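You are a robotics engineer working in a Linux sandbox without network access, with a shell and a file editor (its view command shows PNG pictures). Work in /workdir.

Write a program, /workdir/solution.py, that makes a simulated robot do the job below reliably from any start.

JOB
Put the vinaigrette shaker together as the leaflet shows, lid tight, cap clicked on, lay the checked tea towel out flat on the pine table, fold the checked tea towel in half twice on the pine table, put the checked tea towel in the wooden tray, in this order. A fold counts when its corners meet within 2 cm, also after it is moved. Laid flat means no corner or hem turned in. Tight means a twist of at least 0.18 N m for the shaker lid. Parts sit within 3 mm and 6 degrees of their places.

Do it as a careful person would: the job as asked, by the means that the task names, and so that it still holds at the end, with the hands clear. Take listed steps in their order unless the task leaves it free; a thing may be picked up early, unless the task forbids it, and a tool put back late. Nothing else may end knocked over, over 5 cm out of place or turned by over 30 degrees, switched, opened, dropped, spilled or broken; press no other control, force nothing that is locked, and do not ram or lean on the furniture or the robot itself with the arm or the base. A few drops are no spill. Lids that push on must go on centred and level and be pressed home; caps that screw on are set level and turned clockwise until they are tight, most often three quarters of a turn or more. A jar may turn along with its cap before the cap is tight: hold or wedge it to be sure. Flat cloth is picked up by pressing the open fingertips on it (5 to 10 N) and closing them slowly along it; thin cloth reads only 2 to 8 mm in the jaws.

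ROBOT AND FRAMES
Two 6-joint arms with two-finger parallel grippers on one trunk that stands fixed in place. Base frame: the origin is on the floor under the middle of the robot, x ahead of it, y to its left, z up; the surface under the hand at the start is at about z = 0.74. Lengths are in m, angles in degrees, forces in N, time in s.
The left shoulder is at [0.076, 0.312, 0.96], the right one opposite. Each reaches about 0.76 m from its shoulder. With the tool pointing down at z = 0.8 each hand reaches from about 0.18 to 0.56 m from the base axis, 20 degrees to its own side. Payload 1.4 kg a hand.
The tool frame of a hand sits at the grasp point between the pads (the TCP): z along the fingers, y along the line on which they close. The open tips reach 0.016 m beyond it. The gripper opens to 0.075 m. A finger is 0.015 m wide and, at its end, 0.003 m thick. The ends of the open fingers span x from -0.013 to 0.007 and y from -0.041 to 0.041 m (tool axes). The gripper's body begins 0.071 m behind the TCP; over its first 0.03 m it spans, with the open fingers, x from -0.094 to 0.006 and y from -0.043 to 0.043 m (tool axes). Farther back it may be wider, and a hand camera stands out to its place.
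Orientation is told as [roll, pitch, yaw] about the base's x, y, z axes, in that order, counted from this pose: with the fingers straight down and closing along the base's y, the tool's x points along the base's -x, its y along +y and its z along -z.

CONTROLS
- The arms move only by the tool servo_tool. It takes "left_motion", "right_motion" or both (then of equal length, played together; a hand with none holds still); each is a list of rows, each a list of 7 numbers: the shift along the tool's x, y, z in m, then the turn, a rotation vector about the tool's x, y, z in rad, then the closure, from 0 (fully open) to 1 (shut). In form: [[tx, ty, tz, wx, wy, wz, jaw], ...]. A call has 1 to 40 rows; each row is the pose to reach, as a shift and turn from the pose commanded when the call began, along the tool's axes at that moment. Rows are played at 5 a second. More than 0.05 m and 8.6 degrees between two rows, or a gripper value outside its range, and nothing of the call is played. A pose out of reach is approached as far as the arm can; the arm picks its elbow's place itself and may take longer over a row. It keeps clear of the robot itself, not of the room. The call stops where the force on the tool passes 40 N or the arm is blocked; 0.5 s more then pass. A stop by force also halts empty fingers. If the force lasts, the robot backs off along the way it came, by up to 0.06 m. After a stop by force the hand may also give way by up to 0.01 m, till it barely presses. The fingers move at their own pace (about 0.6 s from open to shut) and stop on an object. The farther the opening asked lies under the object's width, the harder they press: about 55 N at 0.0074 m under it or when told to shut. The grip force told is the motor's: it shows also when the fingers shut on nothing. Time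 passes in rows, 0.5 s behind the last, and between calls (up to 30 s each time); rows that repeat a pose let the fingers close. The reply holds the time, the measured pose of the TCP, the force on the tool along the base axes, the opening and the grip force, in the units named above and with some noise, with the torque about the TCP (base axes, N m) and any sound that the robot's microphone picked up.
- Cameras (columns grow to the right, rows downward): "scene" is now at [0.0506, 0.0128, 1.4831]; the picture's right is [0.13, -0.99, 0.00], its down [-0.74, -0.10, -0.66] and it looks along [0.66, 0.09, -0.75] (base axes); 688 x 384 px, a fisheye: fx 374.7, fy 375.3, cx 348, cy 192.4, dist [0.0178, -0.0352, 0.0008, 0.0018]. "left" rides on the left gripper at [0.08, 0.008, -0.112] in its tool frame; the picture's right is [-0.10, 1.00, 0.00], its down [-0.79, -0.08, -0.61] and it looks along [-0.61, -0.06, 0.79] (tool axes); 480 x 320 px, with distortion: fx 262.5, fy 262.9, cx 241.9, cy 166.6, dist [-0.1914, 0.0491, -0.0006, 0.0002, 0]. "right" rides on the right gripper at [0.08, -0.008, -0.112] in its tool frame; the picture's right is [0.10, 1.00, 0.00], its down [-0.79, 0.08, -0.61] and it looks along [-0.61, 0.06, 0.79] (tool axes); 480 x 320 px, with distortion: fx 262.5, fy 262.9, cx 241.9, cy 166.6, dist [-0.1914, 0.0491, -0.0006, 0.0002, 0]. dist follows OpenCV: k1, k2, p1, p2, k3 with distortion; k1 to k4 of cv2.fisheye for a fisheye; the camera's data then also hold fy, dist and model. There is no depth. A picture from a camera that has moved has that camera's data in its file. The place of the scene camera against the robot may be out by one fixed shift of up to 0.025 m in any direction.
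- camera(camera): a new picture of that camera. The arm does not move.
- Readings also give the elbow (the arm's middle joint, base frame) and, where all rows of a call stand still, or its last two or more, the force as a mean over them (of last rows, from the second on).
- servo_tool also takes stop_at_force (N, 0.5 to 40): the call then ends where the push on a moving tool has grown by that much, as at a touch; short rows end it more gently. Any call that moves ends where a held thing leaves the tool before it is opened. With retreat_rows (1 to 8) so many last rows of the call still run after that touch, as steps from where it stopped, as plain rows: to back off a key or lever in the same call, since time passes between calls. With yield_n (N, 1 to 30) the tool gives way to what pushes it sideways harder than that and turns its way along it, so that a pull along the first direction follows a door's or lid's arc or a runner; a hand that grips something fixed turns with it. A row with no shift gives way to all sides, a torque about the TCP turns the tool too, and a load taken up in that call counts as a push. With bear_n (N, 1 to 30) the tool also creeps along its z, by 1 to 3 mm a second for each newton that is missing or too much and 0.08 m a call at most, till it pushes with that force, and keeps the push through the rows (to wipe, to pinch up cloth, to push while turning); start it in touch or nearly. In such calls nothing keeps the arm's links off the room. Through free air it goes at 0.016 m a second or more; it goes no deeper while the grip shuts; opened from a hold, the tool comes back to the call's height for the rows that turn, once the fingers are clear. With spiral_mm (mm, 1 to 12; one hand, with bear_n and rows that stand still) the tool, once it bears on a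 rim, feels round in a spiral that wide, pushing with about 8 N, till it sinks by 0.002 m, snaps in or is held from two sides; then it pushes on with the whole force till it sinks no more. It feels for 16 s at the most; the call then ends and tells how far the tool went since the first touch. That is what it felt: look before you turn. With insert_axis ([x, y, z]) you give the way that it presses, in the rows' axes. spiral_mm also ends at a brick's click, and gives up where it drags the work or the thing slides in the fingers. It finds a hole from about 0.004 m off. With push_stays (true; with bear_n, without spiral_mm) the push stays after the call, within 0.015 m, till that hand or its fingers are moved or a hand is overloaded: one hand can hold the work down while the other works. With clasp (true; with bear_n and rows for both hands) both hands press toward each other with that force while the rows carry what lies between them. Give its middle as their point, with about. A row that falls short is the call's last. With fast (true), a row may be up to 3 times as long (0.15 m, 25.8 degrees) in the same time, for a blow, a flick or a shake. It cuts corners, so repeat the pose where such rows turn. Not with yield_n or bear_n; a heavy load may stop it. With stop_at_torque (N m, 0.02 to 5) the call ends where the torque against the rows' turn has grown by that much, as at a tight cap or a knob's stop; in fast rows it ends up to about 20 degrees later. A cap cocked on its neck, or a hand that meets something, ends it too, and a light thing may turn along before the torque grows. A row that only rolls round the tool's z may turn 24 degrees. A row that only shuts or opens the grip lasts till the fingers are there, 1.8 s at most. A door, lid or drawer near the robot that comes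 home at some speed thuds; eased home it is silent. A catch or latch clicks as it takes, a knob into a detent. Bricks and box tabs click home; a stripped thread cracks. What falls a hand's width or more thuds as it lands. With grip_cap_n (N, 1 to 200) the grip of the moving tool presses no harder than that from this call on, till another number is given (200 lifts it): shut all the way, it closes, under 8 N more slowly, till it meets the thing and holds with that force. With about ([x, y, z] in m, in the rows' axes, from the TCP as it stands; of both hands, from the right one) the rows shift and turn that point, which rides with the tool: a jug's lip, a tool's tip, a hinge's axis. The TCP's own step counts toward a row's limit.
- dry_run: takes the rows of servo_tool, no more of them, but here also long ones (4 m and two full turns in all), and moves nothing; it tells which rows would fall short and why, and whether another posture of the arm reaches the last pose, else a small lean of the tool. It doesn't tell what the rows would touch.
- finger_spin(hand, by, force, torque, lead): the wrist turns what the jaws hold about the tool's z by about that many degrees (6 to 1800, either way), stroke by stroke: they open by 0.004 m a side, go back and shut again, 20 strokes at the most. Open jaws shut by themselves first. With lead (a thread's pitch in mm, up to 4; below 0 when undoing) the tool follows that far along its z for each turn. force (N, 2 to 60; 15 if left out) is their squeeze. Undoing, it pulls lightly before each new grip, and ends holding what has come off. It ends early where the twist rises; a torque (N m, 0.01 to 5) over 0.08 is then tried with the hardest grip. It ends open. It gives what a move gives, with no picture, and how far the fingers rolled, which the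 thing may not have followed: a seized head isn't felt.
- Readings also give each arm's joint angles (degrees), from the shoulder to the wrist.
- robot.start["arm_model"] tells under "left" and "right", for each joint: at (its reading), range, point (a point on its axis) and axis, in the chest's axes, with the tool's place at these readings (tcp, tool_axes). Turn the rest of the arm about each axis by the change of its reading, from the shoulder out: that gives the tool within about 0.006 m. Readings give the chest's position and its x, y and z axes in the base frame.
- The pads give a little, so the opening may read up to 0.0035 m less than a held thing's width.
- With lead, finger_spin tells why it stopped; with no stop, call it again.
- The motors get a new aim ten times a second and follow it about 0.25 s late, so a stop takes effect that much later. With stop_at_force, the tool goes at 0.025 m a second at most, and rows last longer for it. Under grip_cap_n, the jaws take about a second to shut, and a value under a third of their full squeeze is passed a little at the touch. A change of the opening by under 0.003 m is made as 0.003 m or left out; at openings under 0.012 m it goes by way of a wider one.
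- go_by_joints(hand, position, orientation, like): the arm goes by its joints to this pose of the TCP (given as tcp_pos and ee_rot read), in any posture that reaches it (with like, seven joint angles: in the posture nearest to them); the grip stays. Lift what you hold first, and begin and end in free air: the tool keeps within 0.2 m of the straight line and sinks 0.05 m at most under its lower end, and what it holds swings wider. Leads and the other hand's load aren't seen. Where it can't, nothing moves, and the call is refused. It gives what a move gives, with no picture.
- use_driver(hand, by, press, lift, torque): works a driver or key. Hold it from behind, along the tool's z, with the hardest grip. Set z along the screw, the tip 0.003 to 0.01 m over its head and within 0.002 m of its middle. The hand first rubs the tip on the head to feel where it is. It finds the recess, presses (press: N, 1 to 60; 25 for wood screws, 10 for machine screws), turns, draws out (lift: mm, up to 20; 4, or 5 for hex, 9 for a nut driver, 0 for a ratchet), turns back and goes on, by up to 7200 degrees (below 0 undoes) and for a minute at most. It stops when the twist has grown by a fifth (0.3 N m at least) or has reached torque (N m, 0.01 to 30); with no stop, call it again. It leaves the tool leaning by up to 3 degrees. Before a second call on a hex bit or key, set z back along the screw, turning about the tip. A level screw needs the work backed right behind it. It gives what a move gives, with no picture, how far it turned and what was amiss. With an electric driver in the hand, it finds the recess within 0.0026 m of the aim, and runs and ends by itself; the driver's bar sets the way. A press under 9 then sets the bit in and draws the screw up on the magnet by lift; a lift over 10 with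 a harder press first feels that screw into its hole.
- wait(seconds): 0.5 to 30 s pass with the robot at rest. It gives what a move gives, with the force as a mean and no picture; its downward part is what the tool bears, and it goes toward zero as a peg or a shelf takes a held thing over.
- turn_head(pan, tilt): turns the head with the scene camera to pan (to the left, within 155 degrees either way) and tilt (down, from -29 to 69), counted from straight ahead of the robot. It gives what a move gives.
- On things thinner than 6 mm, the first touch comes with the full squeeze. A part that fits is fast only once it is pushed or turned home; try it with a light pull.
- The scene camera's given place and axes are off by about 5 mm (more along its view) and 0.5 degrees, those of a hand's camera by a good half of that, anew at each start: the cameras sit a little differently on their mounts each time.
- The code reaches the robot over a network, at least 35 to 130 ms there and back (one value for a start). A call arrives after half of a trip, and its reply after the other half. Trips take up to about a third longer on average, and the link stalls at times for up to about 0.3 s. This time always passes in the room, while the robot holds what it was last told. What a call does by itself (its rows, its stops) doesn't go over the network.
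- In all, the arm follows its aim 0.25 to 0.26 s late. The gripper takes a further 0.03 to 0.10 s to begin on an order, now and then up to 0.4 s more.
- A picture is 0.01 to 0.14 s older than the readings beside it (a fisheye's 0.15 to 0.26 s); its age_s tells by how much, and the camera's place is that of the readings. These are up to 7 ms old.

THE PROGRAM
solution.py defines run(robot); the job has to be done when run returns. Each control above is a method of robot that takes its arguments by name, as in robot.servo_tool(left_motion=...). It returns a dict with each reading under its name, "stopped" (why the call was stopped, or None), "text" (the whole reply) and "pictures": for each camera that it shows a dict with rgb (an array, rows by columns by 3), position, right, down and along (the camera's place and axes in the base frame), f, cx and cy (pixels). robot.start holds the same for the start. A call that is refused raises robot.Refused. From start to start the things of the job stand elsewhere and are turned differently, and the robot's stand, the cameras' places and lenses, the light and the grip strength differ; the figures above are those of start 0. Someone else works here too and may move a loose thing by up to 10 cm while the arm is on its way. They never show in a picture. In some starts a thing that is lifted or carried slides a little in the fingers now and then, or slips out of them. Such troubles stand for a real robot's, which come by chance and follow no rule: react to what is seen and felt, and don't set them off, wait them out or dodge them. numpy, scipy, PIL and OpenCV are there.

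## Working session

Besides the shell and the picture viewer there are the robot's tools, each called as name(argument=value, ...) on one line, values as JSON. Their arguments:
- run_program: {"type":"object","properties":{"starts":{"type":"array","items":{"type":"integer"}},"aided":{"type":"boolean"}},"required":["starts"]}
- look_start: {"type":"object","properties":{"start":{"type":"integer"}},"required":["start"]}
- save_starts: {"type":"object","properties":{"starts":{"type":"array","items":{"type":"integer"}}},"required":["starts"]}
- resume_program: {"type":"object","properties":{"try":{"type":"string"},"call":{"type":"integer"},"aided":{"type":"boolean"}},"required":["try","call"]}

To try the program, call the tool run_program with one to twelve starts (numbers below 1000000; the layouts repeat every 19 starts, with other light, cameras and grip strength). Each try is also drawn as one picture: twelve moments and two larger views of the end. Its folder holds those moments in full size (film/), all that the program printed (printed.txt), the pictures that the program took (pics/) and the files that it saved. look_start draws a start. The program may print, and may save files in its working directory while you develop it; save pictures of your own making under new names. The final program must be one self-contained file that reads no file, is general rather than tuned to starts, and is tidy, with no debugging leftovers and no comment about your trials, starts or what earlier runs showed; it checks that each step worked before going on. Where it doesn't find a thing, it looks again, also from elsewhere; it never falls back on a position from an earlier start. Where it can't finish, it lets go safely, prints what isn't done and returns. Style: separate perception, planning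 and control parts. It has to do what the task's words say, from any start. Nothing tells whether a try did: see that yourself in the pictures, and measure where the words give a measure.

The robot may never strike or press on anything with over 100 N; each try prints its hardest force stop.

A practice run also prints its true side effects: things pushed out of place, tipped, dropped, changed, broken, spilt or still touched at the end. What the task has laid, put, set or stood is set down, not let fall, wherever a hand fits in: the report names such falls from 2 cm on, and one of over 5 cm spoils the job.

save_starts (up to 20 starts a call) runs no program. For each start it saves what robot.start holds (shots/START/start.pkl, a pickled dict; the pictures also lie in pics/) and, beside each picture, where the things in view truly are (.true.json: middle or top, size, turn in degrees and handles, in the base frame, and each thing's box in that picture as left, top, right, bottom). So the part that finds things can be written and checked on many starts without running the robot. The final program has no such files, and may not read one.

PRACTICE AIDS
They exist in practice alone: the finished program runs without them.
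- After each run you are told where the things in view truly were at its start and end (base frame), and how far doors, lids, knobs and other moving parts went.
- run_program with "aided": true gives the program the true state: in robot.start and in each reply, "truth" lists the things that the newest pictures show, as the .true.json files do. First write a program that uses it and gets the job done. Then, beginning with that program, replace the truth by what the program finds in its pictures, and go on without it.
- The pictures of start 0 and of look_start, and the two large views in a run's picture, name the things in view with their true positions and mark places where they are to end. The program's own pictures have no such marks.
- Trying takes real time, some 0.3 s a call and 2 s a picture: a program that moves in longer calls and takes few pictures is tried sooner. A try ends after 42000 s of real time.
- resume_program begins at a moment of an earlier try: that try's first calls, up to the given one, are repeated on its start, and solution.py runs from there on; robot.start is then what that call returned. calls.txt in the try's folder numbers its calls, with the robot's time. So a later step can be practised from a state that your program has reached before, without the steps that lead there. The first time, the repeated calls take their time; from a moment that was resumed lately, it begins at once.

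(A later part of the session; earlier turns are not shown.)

```bash
cd /workdir/dev; cat y8.py; cat y2.py | sed -n 15,40p; cat ../runs/126_start159/trace.txt | cut -c1-260 | head -60
```

```text
RNG=np.random.default_rng(1)
def pick(*a): return a[RNG.integers(len(a))]
ORD=[np.arange(4)]
def order():
    a=C(); ORD[0]=np.argsort((a[:,0]>a[:,0].mean())*2+(a[:,1]<a[:,1].mean()))
def rel(way):
    c=C()[ORD[0]]; return np.c_[c@np.array([heading(way),heading(way+90)]).T,c[:,2]-TABLE]
def terse(*a): return str(a).replace(',','').replace("'",'')[1:-1]
def one(way=80):
    c=rel(way); return terse(mm((c[0]-c[1])[:2]),mm((c[2]-c[3])[:2]),'z',mm(c[:,2]))
def two(way=-35):
    c=rel(way)[[1,0,2,3]]; return terse(mm((c[1:]-c[0])[:,:2]),'z',mm(c[:,2]),'max',mm(norm(c[:,None]-c).max()))
C0=[None,0]
def st(job,word,look=True):
    if look: job.rig.look(job.rig.right)
    d=(rel(C0[1])-C0[0])[[1,0,3,2]]*np.c_[[1,1,-1,-1],np.ones((4,2))]; R=job.rig.right
    trace(word,terse(mm(R.opening),mm(job.rig.left.opening),round(R.force[2]),'u',mm(d[:,0]),'v',mm(d[:,1]),'slip',mm(d[::2,0]-d[1::2,0])),level=0)
def held(job,word,yaw):
    R=job.rig.right; job.rig.look(R); c=C()[ORD[0]][[1,0]]-fingertips(R); trace(word,mm(R.opening),terse(mm(np.c_[c@np.array([heading(yaw),heading(yaw+90)]).T,c[:,2]])),level=0)
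def W(job,at_u=0.085,depth=0.018,lean=45,gap=0.03,steps=(0.055,0.02)):
    rig=job.rig; L,R=rig.arms; S=Sheet(job.survey(),0); a=C(); ORD[0]=np.lexsort((a[:,2],a[:,0]>a[:,0].mean())); C0[:]=rel(S.yaw),S.yaw; at=[]
    def pinch(inwards,sags):
        at.extend([fingertips(R),sags,inwards]); job.work_jaws({a:a.target for a in rig.arms},0.032,rows=4)
        rig.straight({R:R.pose.raised(0.008)},pace=0.006,hold=0); rig.straight({R:R.target.raised(0.04)},pace=0.012,gap=0.04); st(job,'free')
    job.pinch=pinch; job.RIDGE_GAP,job.RIDGE_FORCE=0.06,9; Folder.take_again(job,S,0.025,13,[at_u-S.size[0]/2]*2); del job.pinch
    u,v=heading(S.yaw),heading(S.yaw+90); axes=tool_axes(S.yaw,lean,S.yaw+90)@rotation(vec(0,20,0)); assert axes[0,2]<0; low=TIPS-vec(0,np.sign(axes[2,1])*(gap/2+0.002),0)
    pose=Pose(at_height(at[0]-v*0.04,TABLE)-axes@low,axes)
    rig.straight({R:pose.raised(0.035).shifted(-0.01*v)},gap=gap,hold=0); sag=job.press_on({R:pose},gap,5,0.0015)[R]; rig.look(R)
    pose=pose.shifted(v*(0.015+depth)+UP*(sag+0.002))
    rig.straight({R:pose},pace=0.008); 
    pose=pose.raised(0.004); rig.straight({R:pose},gap=0.018); held(job,'up',S.yaw); job.sag=sag
    for step in steps:
        pose=pose.shifted(-u*step); rig.straight({R:pose},pace=0.005); held(job,'slid',S.yaw)
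    job.work_jaws({R:pose.shifted(-v*0.005)},0,4); job.grips[R]=Grip(station_of(R),S.yaw+45,sag); held(job,'taken',S.yaw); mark('taken',job)
    job.rig.relax(L); job.release(L,gap=0.032); c=S.corner(-1,1); job.take_corners({L:replace(c,tip=c.tip+u*0.01)},False); held(job,'both',S.yaw); mark('held2',job)
def four(way):
    c=rel(way)[[1,0,2,3]]; return terse(mm((c[1:]-c[0])[:,:2]),'z',mm(c[:,2]),'max',mm(norm(c[:,None]-c).max()))
def slay(job,at=(0.28,-0.17),way=0,lead=0.035,pull=2,doubt=0.012,bow=0.0,end=0.014,drag=0.03,roll=90,tilt=70):
    rig=job.rig; L,R=rig.arms
    if not hasattr(job,'offs'):
        a=C(); ORD[0]=np.lexsort((a[:,2],a[:,0]>a[:,0].mean())); job.yaw=job.grips[R].inward-45; c=a[ORD[0][:2]].mean(0)
        job.offs={a:rotation(-UP*job.yaw)@at_height(fingertips(a)-c,0) for a in rig.arms}; job.offs[L][0]=0.022; job.offs[R][1]+=0.004; trace('offs',mm(list(job.offs.values())),level=0)
    def go(origin,way,stations,**o):
        ways={a:[job.grips[a].station(vec(origin,TABLE+h)+rotation(UP*way)@vec(u+job.offs[a][0]-0.025,job.offs[a][1],0),job.grips[a].inward+way-job.yaw) for u,h in stations] for a in rig.arms}
        for k,(u,h) in enumerate(stations): ways[R][k]=ways[R][k].toward(Station(ways[R][k].point,way+roll,heading(way+85)*tilt),np.interp(h,(0.02,0.13),(0,1)))
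        job.carry(ways,push={a:heading(way+90*a.side)*pull for a in rig.arms},**o)
    d,apex=0.325,0.15
    go((fingertips(R)-job.offs[R])[:2],way,[(0.025,0.05),(0.04,0.13),(0.04,0.25)],hold=0)
    go(at,way,[(0.04-drag-4*doubt,d+0.045)],hold=5); spy('hanging'); trace('hangs',four(way),level=0)
    go(at,way,[(0.045-drag-4*doubt,d+doubt-0.01),(0.045-drag,d-doubt-0.01),(0.1+0.6*lead,d-0.07),(0.215+lead,apex),(0.215,apex)],pace=0.016)
    spy('apex',R); c=C()[ORD[0][2:]].mean(0); a=rel(way)[2:]; cl=job.survey().corner_toward(heading(way+135)); yaw=np.clip(bearing(cl.tip-c)-90,way-5,way+5)
    trace('apex',mm((a[0]-a[1])[:2]),mm(c),round(bearing(cl.tip-c)-90,1),level=0)
    go(c[:2],way,[(0.025+h-end-bow*math.sin(math.pi*(h-end)/apex),h) for h in (0.11,0.085,0.06,0.035,end)],pace=0.012)
    spy('down',R); trace('down',four(way),'slid',mm((rel(way)[2:]-a)[:,:2].mean(0)),level=0); job.way=way
def leave(job):
    rig=job.rig; L,R=rig.arms; way=job.way; rig.relax(L,R); job.grips.pop(R); job.work_jaws({R:R.target.raised(0.004)},0.014,3)
    rig.straight({R:R.target.shifted(heading(way-90)*0.04+UP*0.004)},pace=0.006); rig.look(R); trace('out',four(way),level=0)
    job.release(L,R); park(rig); S=Sheet(job.survey(),way); trace('fold2',mm(S.size),four(way),level=0); mark('fold2',job); return S
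def brief(way): return str(uv(way)[1:]).replace(',','').replace("'",'')
def F1(job,S,**o):
    job.fold_across(S,**o); S=Sheet(job.survey(),0); trace('fold1',*o.values(),mm(S.size),brief(S.yaw),level=0); mark('fold1',job); return S
def F2(job,S,gap=0.056,force=9,**o):
    job.RIDGE_GAP,job.RIDGE_FORCE=gap,force; job.fold_again(S,**o); S=Sheet(job.survey(),-35); trace('fold2',gap,force,*o.values(),mm(S.size),brief(S.yaw),level=0); mark('fold2',job)
    c=S.corner(-1,-1); looks(job,c.tip+c.inward*0.02,c.inward); return S
def ST(job,S,**o):
    for k in range(3):
        job.turn_to_tray(S); S=Sheet(job.survey(),job.layout.tray.yaw-90+15); trace('turned',mm(S.size),round(wrap(S.yaw+90-job.layout.tray.yaw)),brief(S.yaw))
        if abs(wrap(S.yaw+90-job.layout.tray.yaw))<7: break
    mark('turned',job); job.draw_in(S,**o); job.survey(); trace('stowed',*o.values(),brief(S.yaw),level=0); mark('stowed',job)
    looks(job,job.layout.tray.at(-0.105,0.07),heading(job.layout.tray.yaw-45))
def cycle(job):
    S=job.spread(); mark('flat',job); trace('flat',round(now()),mm(C()[:,2]-TABLE),*sides()[1:6:2],level=0)
    S=F1(other(job,Folder),S,back=pick(25,40),drag=pick(0.02,0.05))
    S=F2(other(job,Folder),S,gap=pick(0.056,0.07),force=pick(9,16),**pick(dict(inset=0.011,pitch=27),dict(inset=0.018,pitch=9)),wipe=pick(0,0.05))
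    ST(other(job,Stower),S,flatten=pick(True,False))
def towels(job):
    with contextlib.suppress(OutOfTime):
        for CYC[0] in range(12):
            try: cycle(job)
            except Trouble as t:
                trace('TROUBLE',str(t)[:60],traceback.extract_tb(t.__traceback__)[3].name,level=0)
                job.grips={a:Grip(station_of(a),0,0) for a in job.rig.arms if a.gap<0.004}; job.free_hands()
def body(robot):
    global RNG
[272] ridge right [-4, -2, 0] 1
[273] ridge left [-3, -2, 0] -3
[274] settle [(0.7), (1.3)]
[277] pressed [([-1, 0, 5], (9.4)), ([-2, 0, 2], (9.0))]
[281] level [[33, 22, 21, 18, 5], [-39, -25, -4, -6, 1]]
[285] free 38 32 -1 u [13 14 16 16] v [2 1 0 0] slip [-1 0]
[285] checkpoint held2
[287] settle [(2.2)]
[288] settle [(3.1)]
[289] settle [(2.2)]
[290] settle [(2.5)]
[291] settle [(2.9)]
[293] pressed [([6, 3, 4], (4.8))]
[297] up 18 [[-72 -23 -15] [-60 -27 -20]]
[299] slid 18 [[-38 -12 -9] [-29 -15 -19]]
[301] slid 18 [[-20 -9 -2] [-15 -11 -8]]
[303] taken 2 [[-18 -6 3] [-12 -4 0]]
[303] checkpoint taken
[309] corner left 90 True (91, [0, 5, 0], {})
[310] settle [(0.8)]
[313] pressed [([0, -1, 2], (6.4))]
[315] level [[-20, -15, -7]]
[318] pinched [('left', 0.0018, -55, 15, 'holds c1 at [ -36. -208.   11.]')]
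[319] both 2 [[-18 -5 3] [-13 -3 0]]
[319] checkpoint held2
[319] offs [[22, 209, 0], [15, 8, 0]]
[319] carry 0.081 [(14, 12, -55, 0), (48, 48, 9, 0)]
[320] carry 0.09 [(28, 28, -55, 0), (52, 52, 8, 0)]
[323] hanging [[197, -165, 364], [203, -165, 365], [240, -248, 106], [235, -255, 127]] [([-5, -3, 0], {0: [-30, 0, -11], 1: [-24, 0, -10]})]
[323] hangs [[6 0] [43 -83] [38 -90]] z [364 365 106 127] max 274
[323] carry 0.119 [(24, 13, -55, 0), (49, 45, 8, 0)]
[326] apex [[459, -168, 158], [466, -167, 157], [360, -259, 2], [397, -270, 9]] [([-2, -1, 1], {0: [-25, -5, 2], 1: [-18, -4, 1]})]
[327] apex [-37, 11] [378, -264, 746] 16.2
[327] carry 0.086 [(22, 3, -55, 0), (44, 37, 8, 0)]
[330] down [[375, -262, 24], [381, -261, 22], [321, -257, 2], [352, -280, 9]] [([0, 1, 0], {0: [-19, -6, 6], 1: [-13, -5, 4], 2: [-73, -1, -16], 3: [-42, -24, -9]})]
[330] down [[6 1] [-54 5] [-23 -18]] z [24 22 2 9] max 63 slid [-42, -4]
[331] held 2 [[-19 -6 6] [-13 -5 4]]
[335] out [[12 -9] [-47 3] [-17 -20]] z [7 5 2 8] max 60
[340] fold2 [208, 255] [[12 -9] [-47 3] [-17 -20]] z [7 5 2 8] max 60
[340] checkpoint fold2
```

```bash
cd /workdir/dev; cat ../runs/130_start159/trace.txt | cut -c1-260 | head -40; cat ../runs/131_start159/trace.txt | cut -c1-260 | head -60; cat p.py
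```

```text
[270] f1 0.02 [7 -1] [7 4] z [1 5 1 2] [237, -140, 740]
[272] ridge right [-3, -2, 0] 1
[273] ridge left [-2, -2, 0] -4
[274] settle [(2.9), (0.5)]
[275] settle [(0.7), (0.3)]
[278] pressed [([-1, 1, 4], (10.8)), ([-2, 0, 1], (9.8))]
[282] level [[38, 27, 29, 21, 2], [-42, -27, -11, -9, -2]]
[287] settle [(3.9)]
[288] settle [(3.3)]
[289] settle [(2.1)]
[290] settle [(4.1)]
[291] settle [(2.1)]
[293] pressed [([-5, 2, 2], (4.5))]
[294] mouth [[248, -141, 5], [256, -143, 1], [591, -134, 1], [584, -138, 2]] [([-5, 3, -3], {})]
[295]    > stopped in row 6 (right hand): the force on the tool passed its limit at 40 N (the readings are from after the stop); the commanded pose is now the measured one
[295] :
       ~~~~~~~~~~~^^^^^^^^^^^^^^^^^^^^^^^^^^^^^^^
  File "solution.py", line 2081, in _servo
    raise Trouble(f"the arm was stopped: {stopped}")
<run_path>.Trouble: the arm was stopped: stopped in row 6 (right hand): the force on the tool passed its limit at 40 N (the readings are from after the stop); the commanded pose is now the measured one

[270] f1 0.02 [7 -1] [7 4] z [1 5 1 2] [237, -140, 740]
[272] ridge right [-4, -2, 0] 1
[273] ridge left [-2, -2, 0] -4
[274] settle [(3.3), (0.7)]
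[275] settle [(0.6), (0.6)]
[278] pressed [([-1, 0, 5], (9.8)), ([-2, 0, 1], (9.3))]
[282] level [[42, 26, 26, 22, 1], [-41, -21, -20, 11, 5]]
[287] settle [(4.3)]
[288] settle [(3.1)]
[289] settle [(3.0)]
[290] settle [(3.1)]
[291] settle [(3.0)]
[293] pressed [([-1, 2, 2], (5.7))]
[294] mouth [[249, -144, 5], [256, -146, 1], [591, -135, 1], [584, -139, 2]] [([-1, 2, -3], {})]
[296] entered 0.002 [1, 38, 8] 2
[297] in [[249, -144, 5], [261, -146, 1], [590, -135, 1], [583, -139, 2]] [([1, 3, 4], {})]
[299] up [[251, -144, 10], [258, -146, 1], [590, -135, 1], [583, -139, 2]] [([0, 5, -1], {})]
[301] flap [-49, -79, -4] {0: [-44, -50, -40], 1: [-36, -53, -45]}
[303] flap [-24, -77, -4] {0: [-7, -48, -41], 1: [1, -51, -46]}
[304]  job.flap(S.yaw); job.grips.clear()
    ~~~~~~~~~~~~~~~^^^^^^^^^^^^^^^^^^^^^^^^^
  File "solution.py", line 3132, in reach_under
    self.check_grips()
    ~~~~~~~~~~~~~~~~^^
  File "solution.py", line 2758, in check_grips
    raise Dropped(f"the {arm.name} hand has no hold on the towel")
<run_path>.Dropped: the right hand has no hold on the towel

"""p.py RUN cols scale FROM TO [kinds] : the run's pictures"""
from env import *
d=glob.glob(f'/workdir/runs/{sys.argv[1]}*')[0]; fs=sorted(glob.glob(d+'/pics/*.png'),key=lambda f:int(f.split('/')[-1].split('_')[0]))
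if len(sys.argv)>6: fs=[f for f in fs if any(k in f.split('/')[-1] for k in sys.argv[6].split(','))]
ims=[]
for f in fs[int(sys.argv[4]):int(sys.argv[5]) or None]:
    im=cv2.imread(f)[...,::-1]
    if 'scene' in f: im=cv2.resize(im[120:360,220:580],(480,320),interpolation=cv2.INTER_CUBIC)
    im=np.ascontiguousarray(im); cv2.putText(im,f.split('/')[-1][:-4],(4,20),0,0.7,(255,255,0),2); ims.append(im)
print(len(fs)); show(ims,int(sys.argv[2]),float(sys.argv[3]))
```

```bash
cd /workdir/dev; sed -n 1,175p src/30_planning.py; cat env.py fake.py dry.py | head -120
```

```text
# ======================================================================================
# Planning
# ======================================================================================

WIDEST = 0.075
OVERHEAD = 0.935
PLATFORM_FRONT, PLATFORM_TOP = 0.137, 0.89


def box_points(x, y, z):
    """Points all over the faces of a box, given its three ranges."""
    points = np.stack(np.meshgrid(*(np.linspace(*span, int((span[1] - span[0]) / 0.012) + 2) for span in (x, y, z))), -1)
    inner = np.zeros(points.shape[:3], bool)
    inner[1:-1, 1:-1, 1:-1] = True
    return points[~inner]


BODY_BOXES = [((-0.095, 0.012), (-0.08, 0.08), (-0.16, -0.066)), ((0.02, 0.095), (-0.022, 0.022), (-0.14, -0.097))]
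BODY_POINTS = np.vstack([box_points(*box) for box in BODY_BOXES])
SNUG_BOXES = [((-0.095, 0.008), (-0.045, 0.045), (-0.16, -0.07)), ((-0.08, -0.008), (-0.08, 0.08), (-0.14, -0.09)), BODY_BOXES[1]]
SNUG_POINTS = np.vstack([box_points(*box) for box in SNUG_BOXES])[::3]
BODY_CORNERS = np.array([corner for box in SNUG_BOXES for corner in itertools.product(*box)])


def gripper_points(gap):
    """Points on the gripper, in the tool frame. Each finger is a wedge that widens backward."""
    fingers = []
    for z in np.arange(0.016, -0.066, -0.008):
        back = np.interp(z, (-0.065, -0.022, 0, 0.016), (-0.09, -0.04, -0.02, -0.009))
        for x in np.linspace(back, 0.006, int(-back / 0.009) + 2):
            fingers += [(x, side * (gap / 2 + out), z) for side in (-1, 1) for out in (0, 0.003 + 0.28 * (0.016 - z))]
    return np.vstack([fingers, BODY_POINTS])


def platform_gaps(points):
    return np.maximum(points[:, 0] - PLATFORM_FRONT, points[:, 2] - PLATFORM_TOP)


class Room:
    """What a gripper has to keep clear of."""

    def __init__(self, layout, parts, heap=True):
        heights = layout.heights * (layout.heights > BOARD_HEIGHT)
        if heap:
            depth = WORKTOP.cell * ndimage.distance_transform_edt(layout.heap)
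            heights = np.maximum(heights, np.minimum(2 * depth, 0.075))
        self.layout = layout
        points = np.vstack([WORKTOP.points(TABLE + heights)[heights > 0]] + [part.surface() for part in parts])
        self.tree, self.plan = cKDTree(points), cKDTree(points[:, :2])

    def distance(self, points):
        """How far the nearest of the points is from anything but the table, up to 3 cm."""
        return min(self.tree.query(points, distance_upper_bound=0.03)[0].min(), platform_gaps(points).min(), 0.03)

    def clearance(self, pose, gap):
        """The same for a gripper. Its fingertips may come near the table, the rest of it not."""
        local = gripper_points(gap)
        points = pose.to_base(local)
        over = points[:, 2] - TABLE - BOARD_HEIGHT * (self.layout.board.distance(points) < 0)
        return min(self.distance(points), (over + 0.008 * (local[:, 2] > -0.01)).min())

    def elbow_room(self, places):
        """The level distance of places from the nearest thing."""
        return self.plan.query(np.asarray(places)[..., :2])[0]


def body_gaps(balls):
    """How much room an arm's balls have before the robot keeps them from its own platform and trunk."""
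    x, y, z = balls.T
    beyond = np.array([[x - 0.181, z - 0.854], [x, abs(y) - 0.2]])
    return np.linalg.norm(np.maximum(beyond, 0), axis=1).min(0) - Chain.RADII


def arm_gaps(postures):
    """The room between the two arms at {arm: joint angles}: for each ball of one, and for the grippers' bodies."""
    these, those = (arm.chain.balls(q) for arm, q in postures.items())
    this, that = (arm.chain.forward(q) for arm, q in postures.items())
    points = that.to_local(this.to_base(SNUG_POINTS))
    beyond = [abs(points - np.mean(box, 1)) - np.ptp(box, axis=1) / 2 for box in SNUG_BOXES]
    bodies = [(norm(np.maximum(each, 0)) + np.minimum(each.max(1), 0)).min() for each in beyond]
    return vec((norm(these[:, None] - those) - Chain.RADII[:, None] - Chain.RADII).min(0), bodies)


def arm_gap(arms, poses):
    """The least room between the two arms at {arm: Pose}; an arm that is not named stays where it is."""
    return arm_gaps({arm: arm.joints_for(poses[arm]) if arm in poses else arm.goal for arm in arms}).min()


def leant_into_reach(arm, pose, margin=5, about=None):
    """The pose, leant about its TCP or another point no more than it takes for the arm to reach it; or None."""
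    side = np.cross(heading(arm.outward(pose.p)), UP)
    for lean in sorted(range(-39, 121, 3), key=abs):
        leant = pose.turned(rotation(side * lean), pose.p if about is None else about)
        if arm.margin(leant) > margin:
            return leant
    return None


def reaching(arm, point, yaw=None, lean=0.0):
    """A pose at a point, as near to this yaw and outward lean as the arm can do."""
    out = arm.outward(point)
    yaw = out if yaw is None else out + np.clip(wrap(yaw - out), -100, 100)
    pose = leant_into_reach(arm, Pose(vec(point), tool_axes(yaw, lean, out)))
    if pose is None:
        raise Trouble(f"the {arm.name} arm does not reach {np.round(point, 2)}")
    return pose


def overhead(arm, pose, height=OVERHEAD):
    """The pose, raised to a height at which the hand passes over everything."""
    raised = Pose(at_height(pose.p, max(pose.p[2], height)), pose.R)
    return leant_into_reach(arm, raised) or reaching(arm, raised.p)


def parking(arm):
    return Pose(vec(0.2, 0.5 * arm.side, 1.0), tool_axes(40 * arm.side, 10))


def board_viewpoints(arm, board):
    """Poses, high over the parts, from which a hand's camera sees the board in varied ways."""
    x, y = board.centre
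    if arm.side > 0:
        places = [(0.24, y + 0.02, 0.94, 0), (x - 0.02, y + 0.09, 0.94, -80), (0.44, y - 0.02, 0.95, -110),
                  (x - 0.02, y - 0.09, 0.94, 75), (0.26, y - 0.17, 0.97, 40), (0.40, y - 0.2, 0.96, 70)]
    else:
        places = [(0.23, y - 0.17, 0.96, 25), (0.26, y - 0.24, 0.94, 65), (0.36, y - 0.20, 0.95, 95),
                  (0.42, y - 0.27, 0.93, 125), (0.34, y - 0.36, 0.98, 90)]
    return [reaching(arm, vec(point), yaw) for *point, yaw in places]


def tray_viewpoints(arm, tray):
    x, y = tray.centre
    places = [(x + 0.02, y - 0.02, 0.95, 40), (x + 0.09, y, 0.96, -10), (x, y - 0.03, 0.95, -95)]
    return [reaching(arm, vec(point), yaw) for *point, yaw in places]


def search_viewpoints(arm, board, wide):
    """Poses from which the camera covers where the parts may be; `wide` gives other ones."""
    y = board.centre[1]
    if wide:
        places = [(0.3, y + 0.16, 1.0, 30), (0.48, y + 0.1, 0.97, -60), (0.5, y - 0.1, 0.97, 0),
                  (0.42, y - 0.27, 0.97, -30), (0.27, y - 0.25, 0.97, -100), (0.27, y - 0.05, 0.97, 60)]
    else:
        places = [(0.3, y + 0.05, 0.97, -60), (0.47, y, 0.96, -20), (0.45, y - 0.17, 0.96, -40), (0.3, y - 0.17, 0.97, 30)]
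    return [reaching(arm, vec(point), yaw) for *point, yaw in places]


def close_viewpoints(arm, part, room):
    """Two poses from which the camera sees a part from close by and from different sides: end on, if a small one lies."""
    point = vec(np.clip(part.middle[0], 0.26, 0.5), part.middle[1], max(part.surface()[:, 2].max() + 0.07, 0.86))
    poses, yaws = [], arm.outward(point) + vec(-45, 45)
    if 45 < part.tilt < 135 and not part.kind.tall:
        yaws = bearing(part.axis) + vec(0, 180)
    for yaw in yaws:
        choices = [reaching(arm, point + UP * rise, yaw) for rise in (0, 0.04, 0.08)]
        poses.append(next((pose for pose in choices if room.clearance(pose, WIDEST) > 0.025), choices[-1]))
    return poses


@dataclass
class Grasp:
    """How a kind of part is taken: the TCP's height over its foot, and the squeeze."""
    height: float
    force: float


GRASPS = {BOTTLE: Grasp(0.105, 35), STRAINER: Grasp(0.0245, 20), LID: Grasp(0.02, 45), CAP: Grasp(0.02, 40),
          OPEN_SHAKER: Grasp(0.105, 35), SHAKER: Grasp(LID_SEAT + 0.02, 45)}


def gap_for(kind):
    return min(2 * kind.radius + 0.022, WIDEST)

import sys; sys.path.insert(0,'/workdir/dev')
import build, mont, glob, json
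open('/tmp/sol_dev.py','w').write(build.source(True)); sys.path.insert(0,'/tmp')
from sol_dev import *
import sol_dev
def show(ims,cols=2,scale=1.0,out='/workdir/view/a.png'): mont.mont([np.ascontiguousarray(i) for i in ims],out,cols,scale)
"""A kinematic stand-in that replays one scene picture, to catch plain errors in motion code."""
from env import *
class FakeRig(Rig):
    def __init__(s,run,cp='cal'):
        s.L=load_log(run); st=unplain(pickle.loads(s.L['states'][cp][1])); s.arms,s.scene_error,s.extra=st; s.left,s.right=s.arms; s.sounds=[]; s.rows=0; sol_dev.RIG[0]=s; s.views=[]; s.room=None; s.worst=1
    def _servo(s,arms,motions,options):
        s.rows+=len(next(iter(motions.values())))
        for a in arms: a.q=a.goal.copy(); a.opening=max(a.gap,0.004); a.force=-a.load*1.2
        return False
    def play(s,tracks,**o):
        if s.room:
            for a,steps in tracks.items():
                for st in steps:
                    P=a.chain.true_pose(st.q,a.errors); c=s.room.distance(P.to_base(gripper_points(st.gap)))
                    if c<0.005: print('  close',a.name,P.p,round(c,3)); break
        return Rig.play(s,tracks,**o)
    def look(s,arm=None): return s.view
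def body_gap(arm,q): return body_gaps(arm.chain.balls(q)).min()
def guard_play(s,tracks,**o):
    n=len(next(iter(tracks.values()))); g=[arm_gap(s.arms,{a:a.chain.true_pose(tracks[a][k].q,a.errors) for a in tracks}) for k in range(n)]; b=[body_gap(a,st.q) for a in tracks for st in tracks[a]]
    if min(g)<0.028 or min(b)<0.003: print('  guard',round(min(g),3),np.argmin(g),n,round(min(b),3),[tracks[a][-1] and a.chain.forward(tracks[a][-1].q).p for a in tracks])
    return _play(s,tracks,**o)
_play=FakeRig.play; FakeRig.play=guard_play
"""dry.py LIB CLASS 'body' RUN:CHECKPOINT : runs a body on a kinematic robot that always sees the checkpoint's scene picture"""
from fake import *
run,cp=sys.argv[4].split(':'); run=glob.glob(f'/workdir/runs/{run}*')[0].split('/')[-1]
rig=FakeRig(run,cp); layout,parts=rig.extra[:2]; job=getattr(sol_dev,sys.argv[2])(rig,layout,parts.values()); L,R=rig.arms; sol_dev.PARTS[0]=parts
rig.view=[v for v in rig.L['views'] if v.fisheye and v.call<=rig.L['states'][cp][0]][-1]; sol_dev.TRUTH.update(rig.view.truth); rig.room=job.room
g=vars(sol_dev); g.update(job=job,rig=rig,L=L,R=R); exec(open(sys.argv[1]).read(),g); exec(sys.argv[3],g); print('rows',rig.rows)
```

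```bash
cd /workdir/dev; cat > c1.py <<'EOF'
from fake import *
rig=FakeRig('109_start159','afold1'); layout,parts=rig.extra[:2]; L,R=rig.arms; room=Room(layout,parts.values(),heap=False)
for mouth in (vec(0.30,-0.14,TABLE),vec(0.35,-0.14,TABLE),vec(0.31,-0.2,TABLE)):
  for inset in (0.025,0.045):
    for pitch in (20,30,40):
      for sgn in (1,-1):
        P=tips_at(mouth+vec(0,inset,0),tool_axes(-90,sgn*pitch))
        if P.R[1,2]>0: continue
        out=[]
        for gap,lean in ((0.03,45),(0.045,45),(0.06,52)):
            Q=scooping(mouth+vec(0,0.02,0.002),0,gap,lean)
            g=arm_gaps({L:L.joints_for(P),R:R.joints_for(Q)})
            d=cKDTree(P.to_base(gripper_points(0.054)[:-len(BODY_POINTS)])).query(Q.to_base(gripper_points(gap)[:-len(BODY_POINTS)]))[0].min()
            out.append((mm(g[:-3].min()),mm(g[-3:].min()),mm(d)))
        print(mouth[:2],inset,pitch,round(L.margin(P)),mm(body_gap(L,L.joints_for(P))),out)
EOF
python3 c1.py; sed -n 95,216p src/10_geometry.py
```

```text
[ 0.3  -0.14] 0.025 20 52 63 [(-28, -25, 1), (-31, -25, 1), (-31, -19, 1)]
[ 0.3  -0.14] 0.025 30 65 63 [(-25, -18, 1), (-27, -18, 1), (-26, -9, 2)]
[ 0.3  -0.14] 0.025 40 64 61 [(-25, -7, 2), (-26, -6, 2), (-27, 5, 2)]
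[ 0.3  -0.14] 0.045 20 58 64 [(-24, -16, 3), (-27, -18, 2), (-27, -10, 3)]
[ 0.3  -0.14] 0.045 30 70 63 [(-21, -4, 1), (-25, -6, 2), (-26, 5, 3)]
[ 0.3  -0.14] 0.045 40 60 62 [(-18, 9, 8), (-23, 8, 3), (-24, 20, 4)]
[ 0.35 -0.14] 0.025 20 40 112 [(-29, -24, 1), (-32, -24, 1), (-32, -18, 1)]
[ 0.35 -0.14] 0.025 30 54 112 [(-26, -17, 1), (-28, -17, 1), (-27, -8, 2)]
[ 0.35 -0.14] 0.025 40 64 108 [(-26, -6, 2), (-28, -6, 2), (-28, 6, 2)]
[ 0.35 -0.14] 0.045 20 47 112 [(-24, -17, 3), (-28, -19, 2), (-27, -9, 3)]
[ 0.35 -0.14] 0.045 30 60 112 [(-22, -5, 1), (-26, -5, 2), (-26, 6, 3)]
[ 0.35 -0.14] 0.045 40 63 108 [(-18, 10, 8), (-23, 9, 3), (-24, 21, 4)]
[ 0.31 -0.2 ] 0.025 20 27 73 [(-27, -25, 1), (-31, -25, 1), (-31, -19, 1)]
[ 0.31 -0.2 ] 0.025 30 45 72 [(-25, -18, 1), (-27, -18, 1), (-26, -9, 2)]
[ 0.31 -0.2 ] 0.025 40 58 71 [(-24, -7, 2), (-26, -7, 2), (-27, 5, 2)]
[ 0.31 -0.2 ] 0.045 20 36 73 [(-24, -16, 3), (-27, -18, 2), (-27, -9, 3)]
[ 0.31 -0.2 ] 0.045 30 51 72 [(-21, -4, 1), (-25, -7, 2), (-26, 6, 3)]
[ 0.31 -0.2 ] 0.045 40 64 71 [(-18, 9, 8), (-23, 8, 3), (-24, 21, 4)]


@dataclass
class Pose:
    p: np.ndarray
    R: np.ndarray

    def shifted(self, shift):
        return Pose(self.p + shift, self.R)

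    def raised(self, height):
        return self.shifted(UP * height)

    def backed(self, distance):
        return self.shifted(-self.R[:, 2] * distance)

    def turned(self, turn, about):
        return Pose(about + turn @ (self.p - about), turn @ self.R)

    def toward(self, other, share):
        return Pose(self.p + (other.p - self.p) * share,
                    self.R @ rotation(rotvec_of(self.R.T @ other.R) * share))

    def to_base(self, points):
        return self.p + points @ self.R.T

    def to_local(self, points):
        return (points - self.p) @ self.R

    def then(self, local):
        return Pose(self.to_base(local.p), self.R @ local.R)

    def inverse(self):
        return Pose(-self.p @ self.R, self.R.T)


class Chain:
    """The kinematics of one arm, with its joints' stiffness and friction."""

    LOW = np.array([-148.0, -88, 35, -88, -88, -118])
    HIGH = np.array([148.0, 118, 175, 88, 88, 118])
    AXES = np.array([[0.0, 0, 1], [0, 1, 0], [0, 1, 0], [0, 1, 0], [0, 0, 1], [1, 0, 0]])
    LINKS = np.array([[0.02, 0, 0], [0, 0, 0.264], [0.245, 0, 0.06], [0.074, 0, 0], [0, 0, 0],
                      [0.1663, 0, -0.044]])
    ZERO = np.array([0.0, 0, 90, 0, 0, 0])
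    FLANGE = np.array([[0.0, 0, 1], [0, 1, 0], [-1, 0, 0]])
    WRIST = np.array([-0.044, 0, -0.1663])
    STIFFNESS = np.radians([80.0, 75, 80, 14, 10, 10])
    HAND_BALLS = np.array([[-0.044, 0, -0.125], [-0.044, 0, -0.085], [-0.035, 0, -0.045], [-0.015, 0, -0.005],
                           [0.08, 0, -0.112]])
    RADII = vec([0.06] * 2, [0.046] * 5, [0.065] * 3, 0.035, 0.055, 0.048, 0.04, 0.025, 0.025)

    def __init__(self, side):
        self.base = vec(0.06, 0.3 * side, 0.96)

    def frames(self, q):
        """The tool's pose, and a point on each joint's axis with that axis."""
        p, R, points, axes = self.base, np.eye(3), [], []
        for axis, angle, link in zip(self.AXES, q - self.ZERO, self.LINKS):
            points.append(p)
            axes.append(R @ axis)
            R = R @ rotation(axis * angle)
            p = p + R @ link
        return Pose(p, R @ self.FLANGE), np.array(points), np.array(axes)

    def forward(self, q):
        return self.frames(q)[0]

    def balls(self, q):
        """The centres of the balls, of RADII, that enclose forearm, wrist and hand."""
        pose, points, axes = self.frames(q)
        return np.vstack([np.linspace(points[2], points[3], 8)[:7], np.linspace(points[3], points[4], 3),
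                          points[4] + 0.07 * axes[4], pose.to_base(self.HAND_BALLS)])

    def inverse(self, pose):
        """The joint angles for a pose, or None where it is too far away."""
        wrist = pose.to_base(self.WRIST) - self.base
        pan = bearing(wrist)
        local = rotation(-UP * pan) @ pose.R
        yaw = math.asin(min(max(local[1, 2], -1), 1))
        pitch = math.atan2(-local[2, 2], local[0, 2])
        hand = rotation((0, math.degrees(pitch), 0)) @ rotation(UP * math.degrees(yaw))
        rest = hand.T @ local @ self.FLANGE.T
        out = math.hypot(wrist[0], wrist[1]) - 0.02 - 0.074 * math.cos(pitch)
        up = wrist[2] + 0.074 * math.sin(pitch)
        upper, fore = 0.264, math.hypot(0.245, 0.06)
        cosine = (out * out + up * up - upper * upper - fore * fore) / (2 * upper * fore)
        if abs(cosine) > 1:
            return None
        bend = math.acos(cosine)
        shoulder = math.atan2(out, up) - math.atan2(fore * math.sin(bend), upper + fore * cosine)
        elbow = bend + math.atan2(0.06, 0.245)
        return np.degrees([math.radians(pan), shoulder, elbow, pitch - shoulder - elbow + math.pi / 2,
                           yaw, math.atan2(rest[2, 1], rest[1, 1])])

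    def true_pose(self, q, errors):
        """Where the tool is at a reading, given six joint offsets and the base's shift (mm)."""
        return self.forward(q + errors[:6] + self._sag(q)).shifted(errors[6:9] / 1000)

    def reading_for(self, pose, errors):
        q = self.inverse(pose.shifted(-errors[6:9] / 1000))
        return None if q is None else q - errors[:6] - self._sag(q - errors[:6])

    @staticmethod
    def _sag(q):
        """The wrist droops as the hand is held out."""
        return vec(0, 0, 0, 0.65 * math.sin(math.radians(q[1] + q[2] + q[3])), 0, 0)

    def margin(self, q):
        return -99.0 if q is None else min((q - self.LOW).min(), (self.HIGH - q).min())

    def deflection(self, q, force):
        """How far the joints' aims have to lead for the tool to push with this force."""
        pose, points, axes = self.frames(q)
        return np.cross(axes, pose.p - points) @ force / self.STIFFNESS

    def play(self, q):
        """How far each joint trails its aim by friction. The shoulder's grows with its load."""
        pose, points, axes = self.frames(q)
        lever = np.cross(points[[2, 3, 5]] - points[1], -UP) @ axes[1]
        load = abs(lever @ (10.8, 7.1, 13.0))
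        return vec(0.42, 0.33 + 0.11 * load, 0.88, 0.85, 0.7, 0.8)
```

```bash
cd /workdir/dev; ls ../runs/126_start159/pics | grep png | head -12; ls ../runs/131_start159/pics | grep png; cat > c2.py <<'EOF'
from env import *
ims=[]
for r,ks in (('126',(3,4,5)),('131',(3,4,5))):
    fs=sorted(glob.glob(f'/workdir/runs/{r}_start159/pics/*.png'),key=lambda f:int(f.split('/')[-1].split('_')[0])); fs=[f for f in fs if int(f.split('/')[-1].split('_')[0])>0]
    for k in ks:
        im=np.ascontiguousarray(cv2.imread(fs[k])[...,::-1]); cv2.putText(im,r+fs[k].split('/')[-1][:-4],(4,20),0,0.7,(255,255,0),2); ims.append(im)
show(ims,3,1.0)
EOF
python3 c2.py
```

```text
315_scene.png
316_scene.png
318_right.png
319_left.png
331_right.png
341_right.png
344_right.png
346_right.png
348_right.png
350_right.png
356_left.png
366_left.png
315_scene.png
316_scene.png
318_right.png
319_left.png
341_right.png
344_right.png
346_right.png
348_right.png
350_right.png
```

View /workdir/view/a.png

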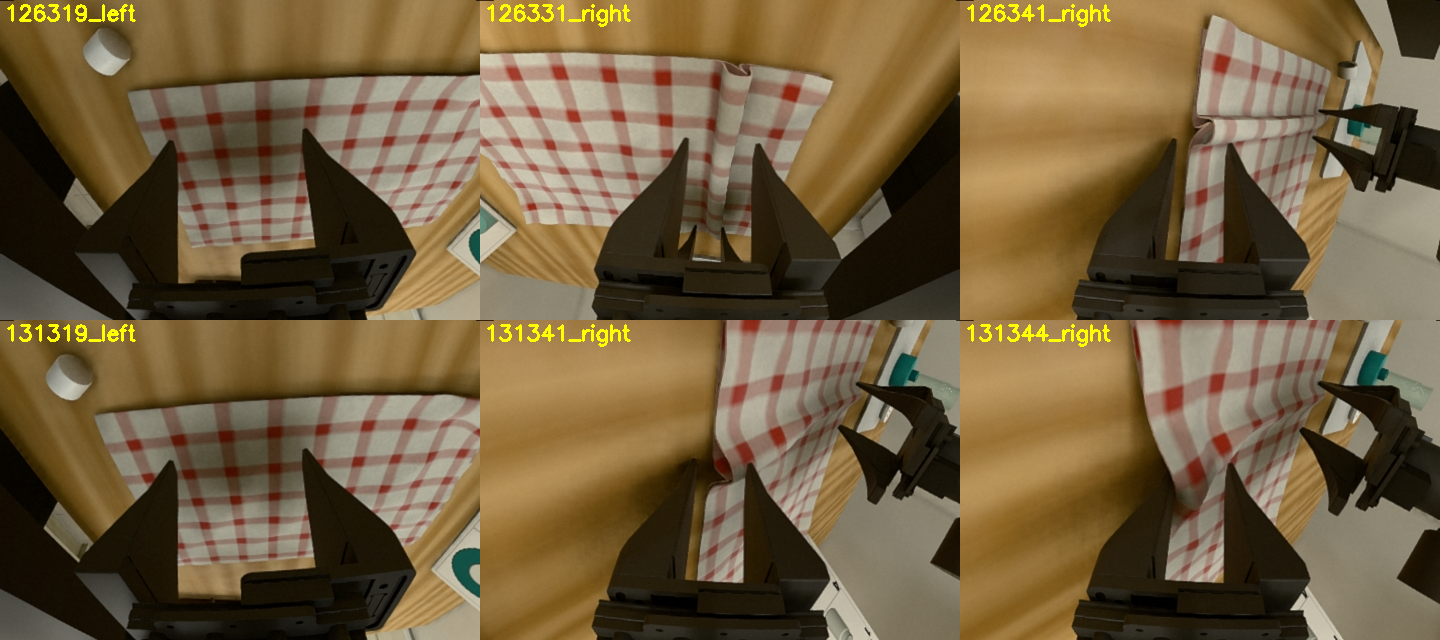

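```bash
cd /workdir/dev; cat > c2.py <<'EOF'
from env import *
ims=[]
for f,(x,y) in (('126_start159/pics/331_right',(255,70)),('126_start159/pics/341_right',(240,130)),('126_start159/pics/344_right',(230,140)),('131_start159/pics/341_right',(235,150)),('131_start159/pics/344_right',(230,165)),('131_start159/pics/346_right',(235,160))):
    im=cv2.imread(f'/workdir/runs/{f}.png')[...,::-1]; ims.append(cv2.resize(im[y-40:y+40,x-50:x+50],None,fx=5,fy=5,interpolation=cv2.INTER_CUBIC))
show(ims,3,1.0)
EOF
python3 c2.py
```

```text
(no output)
```

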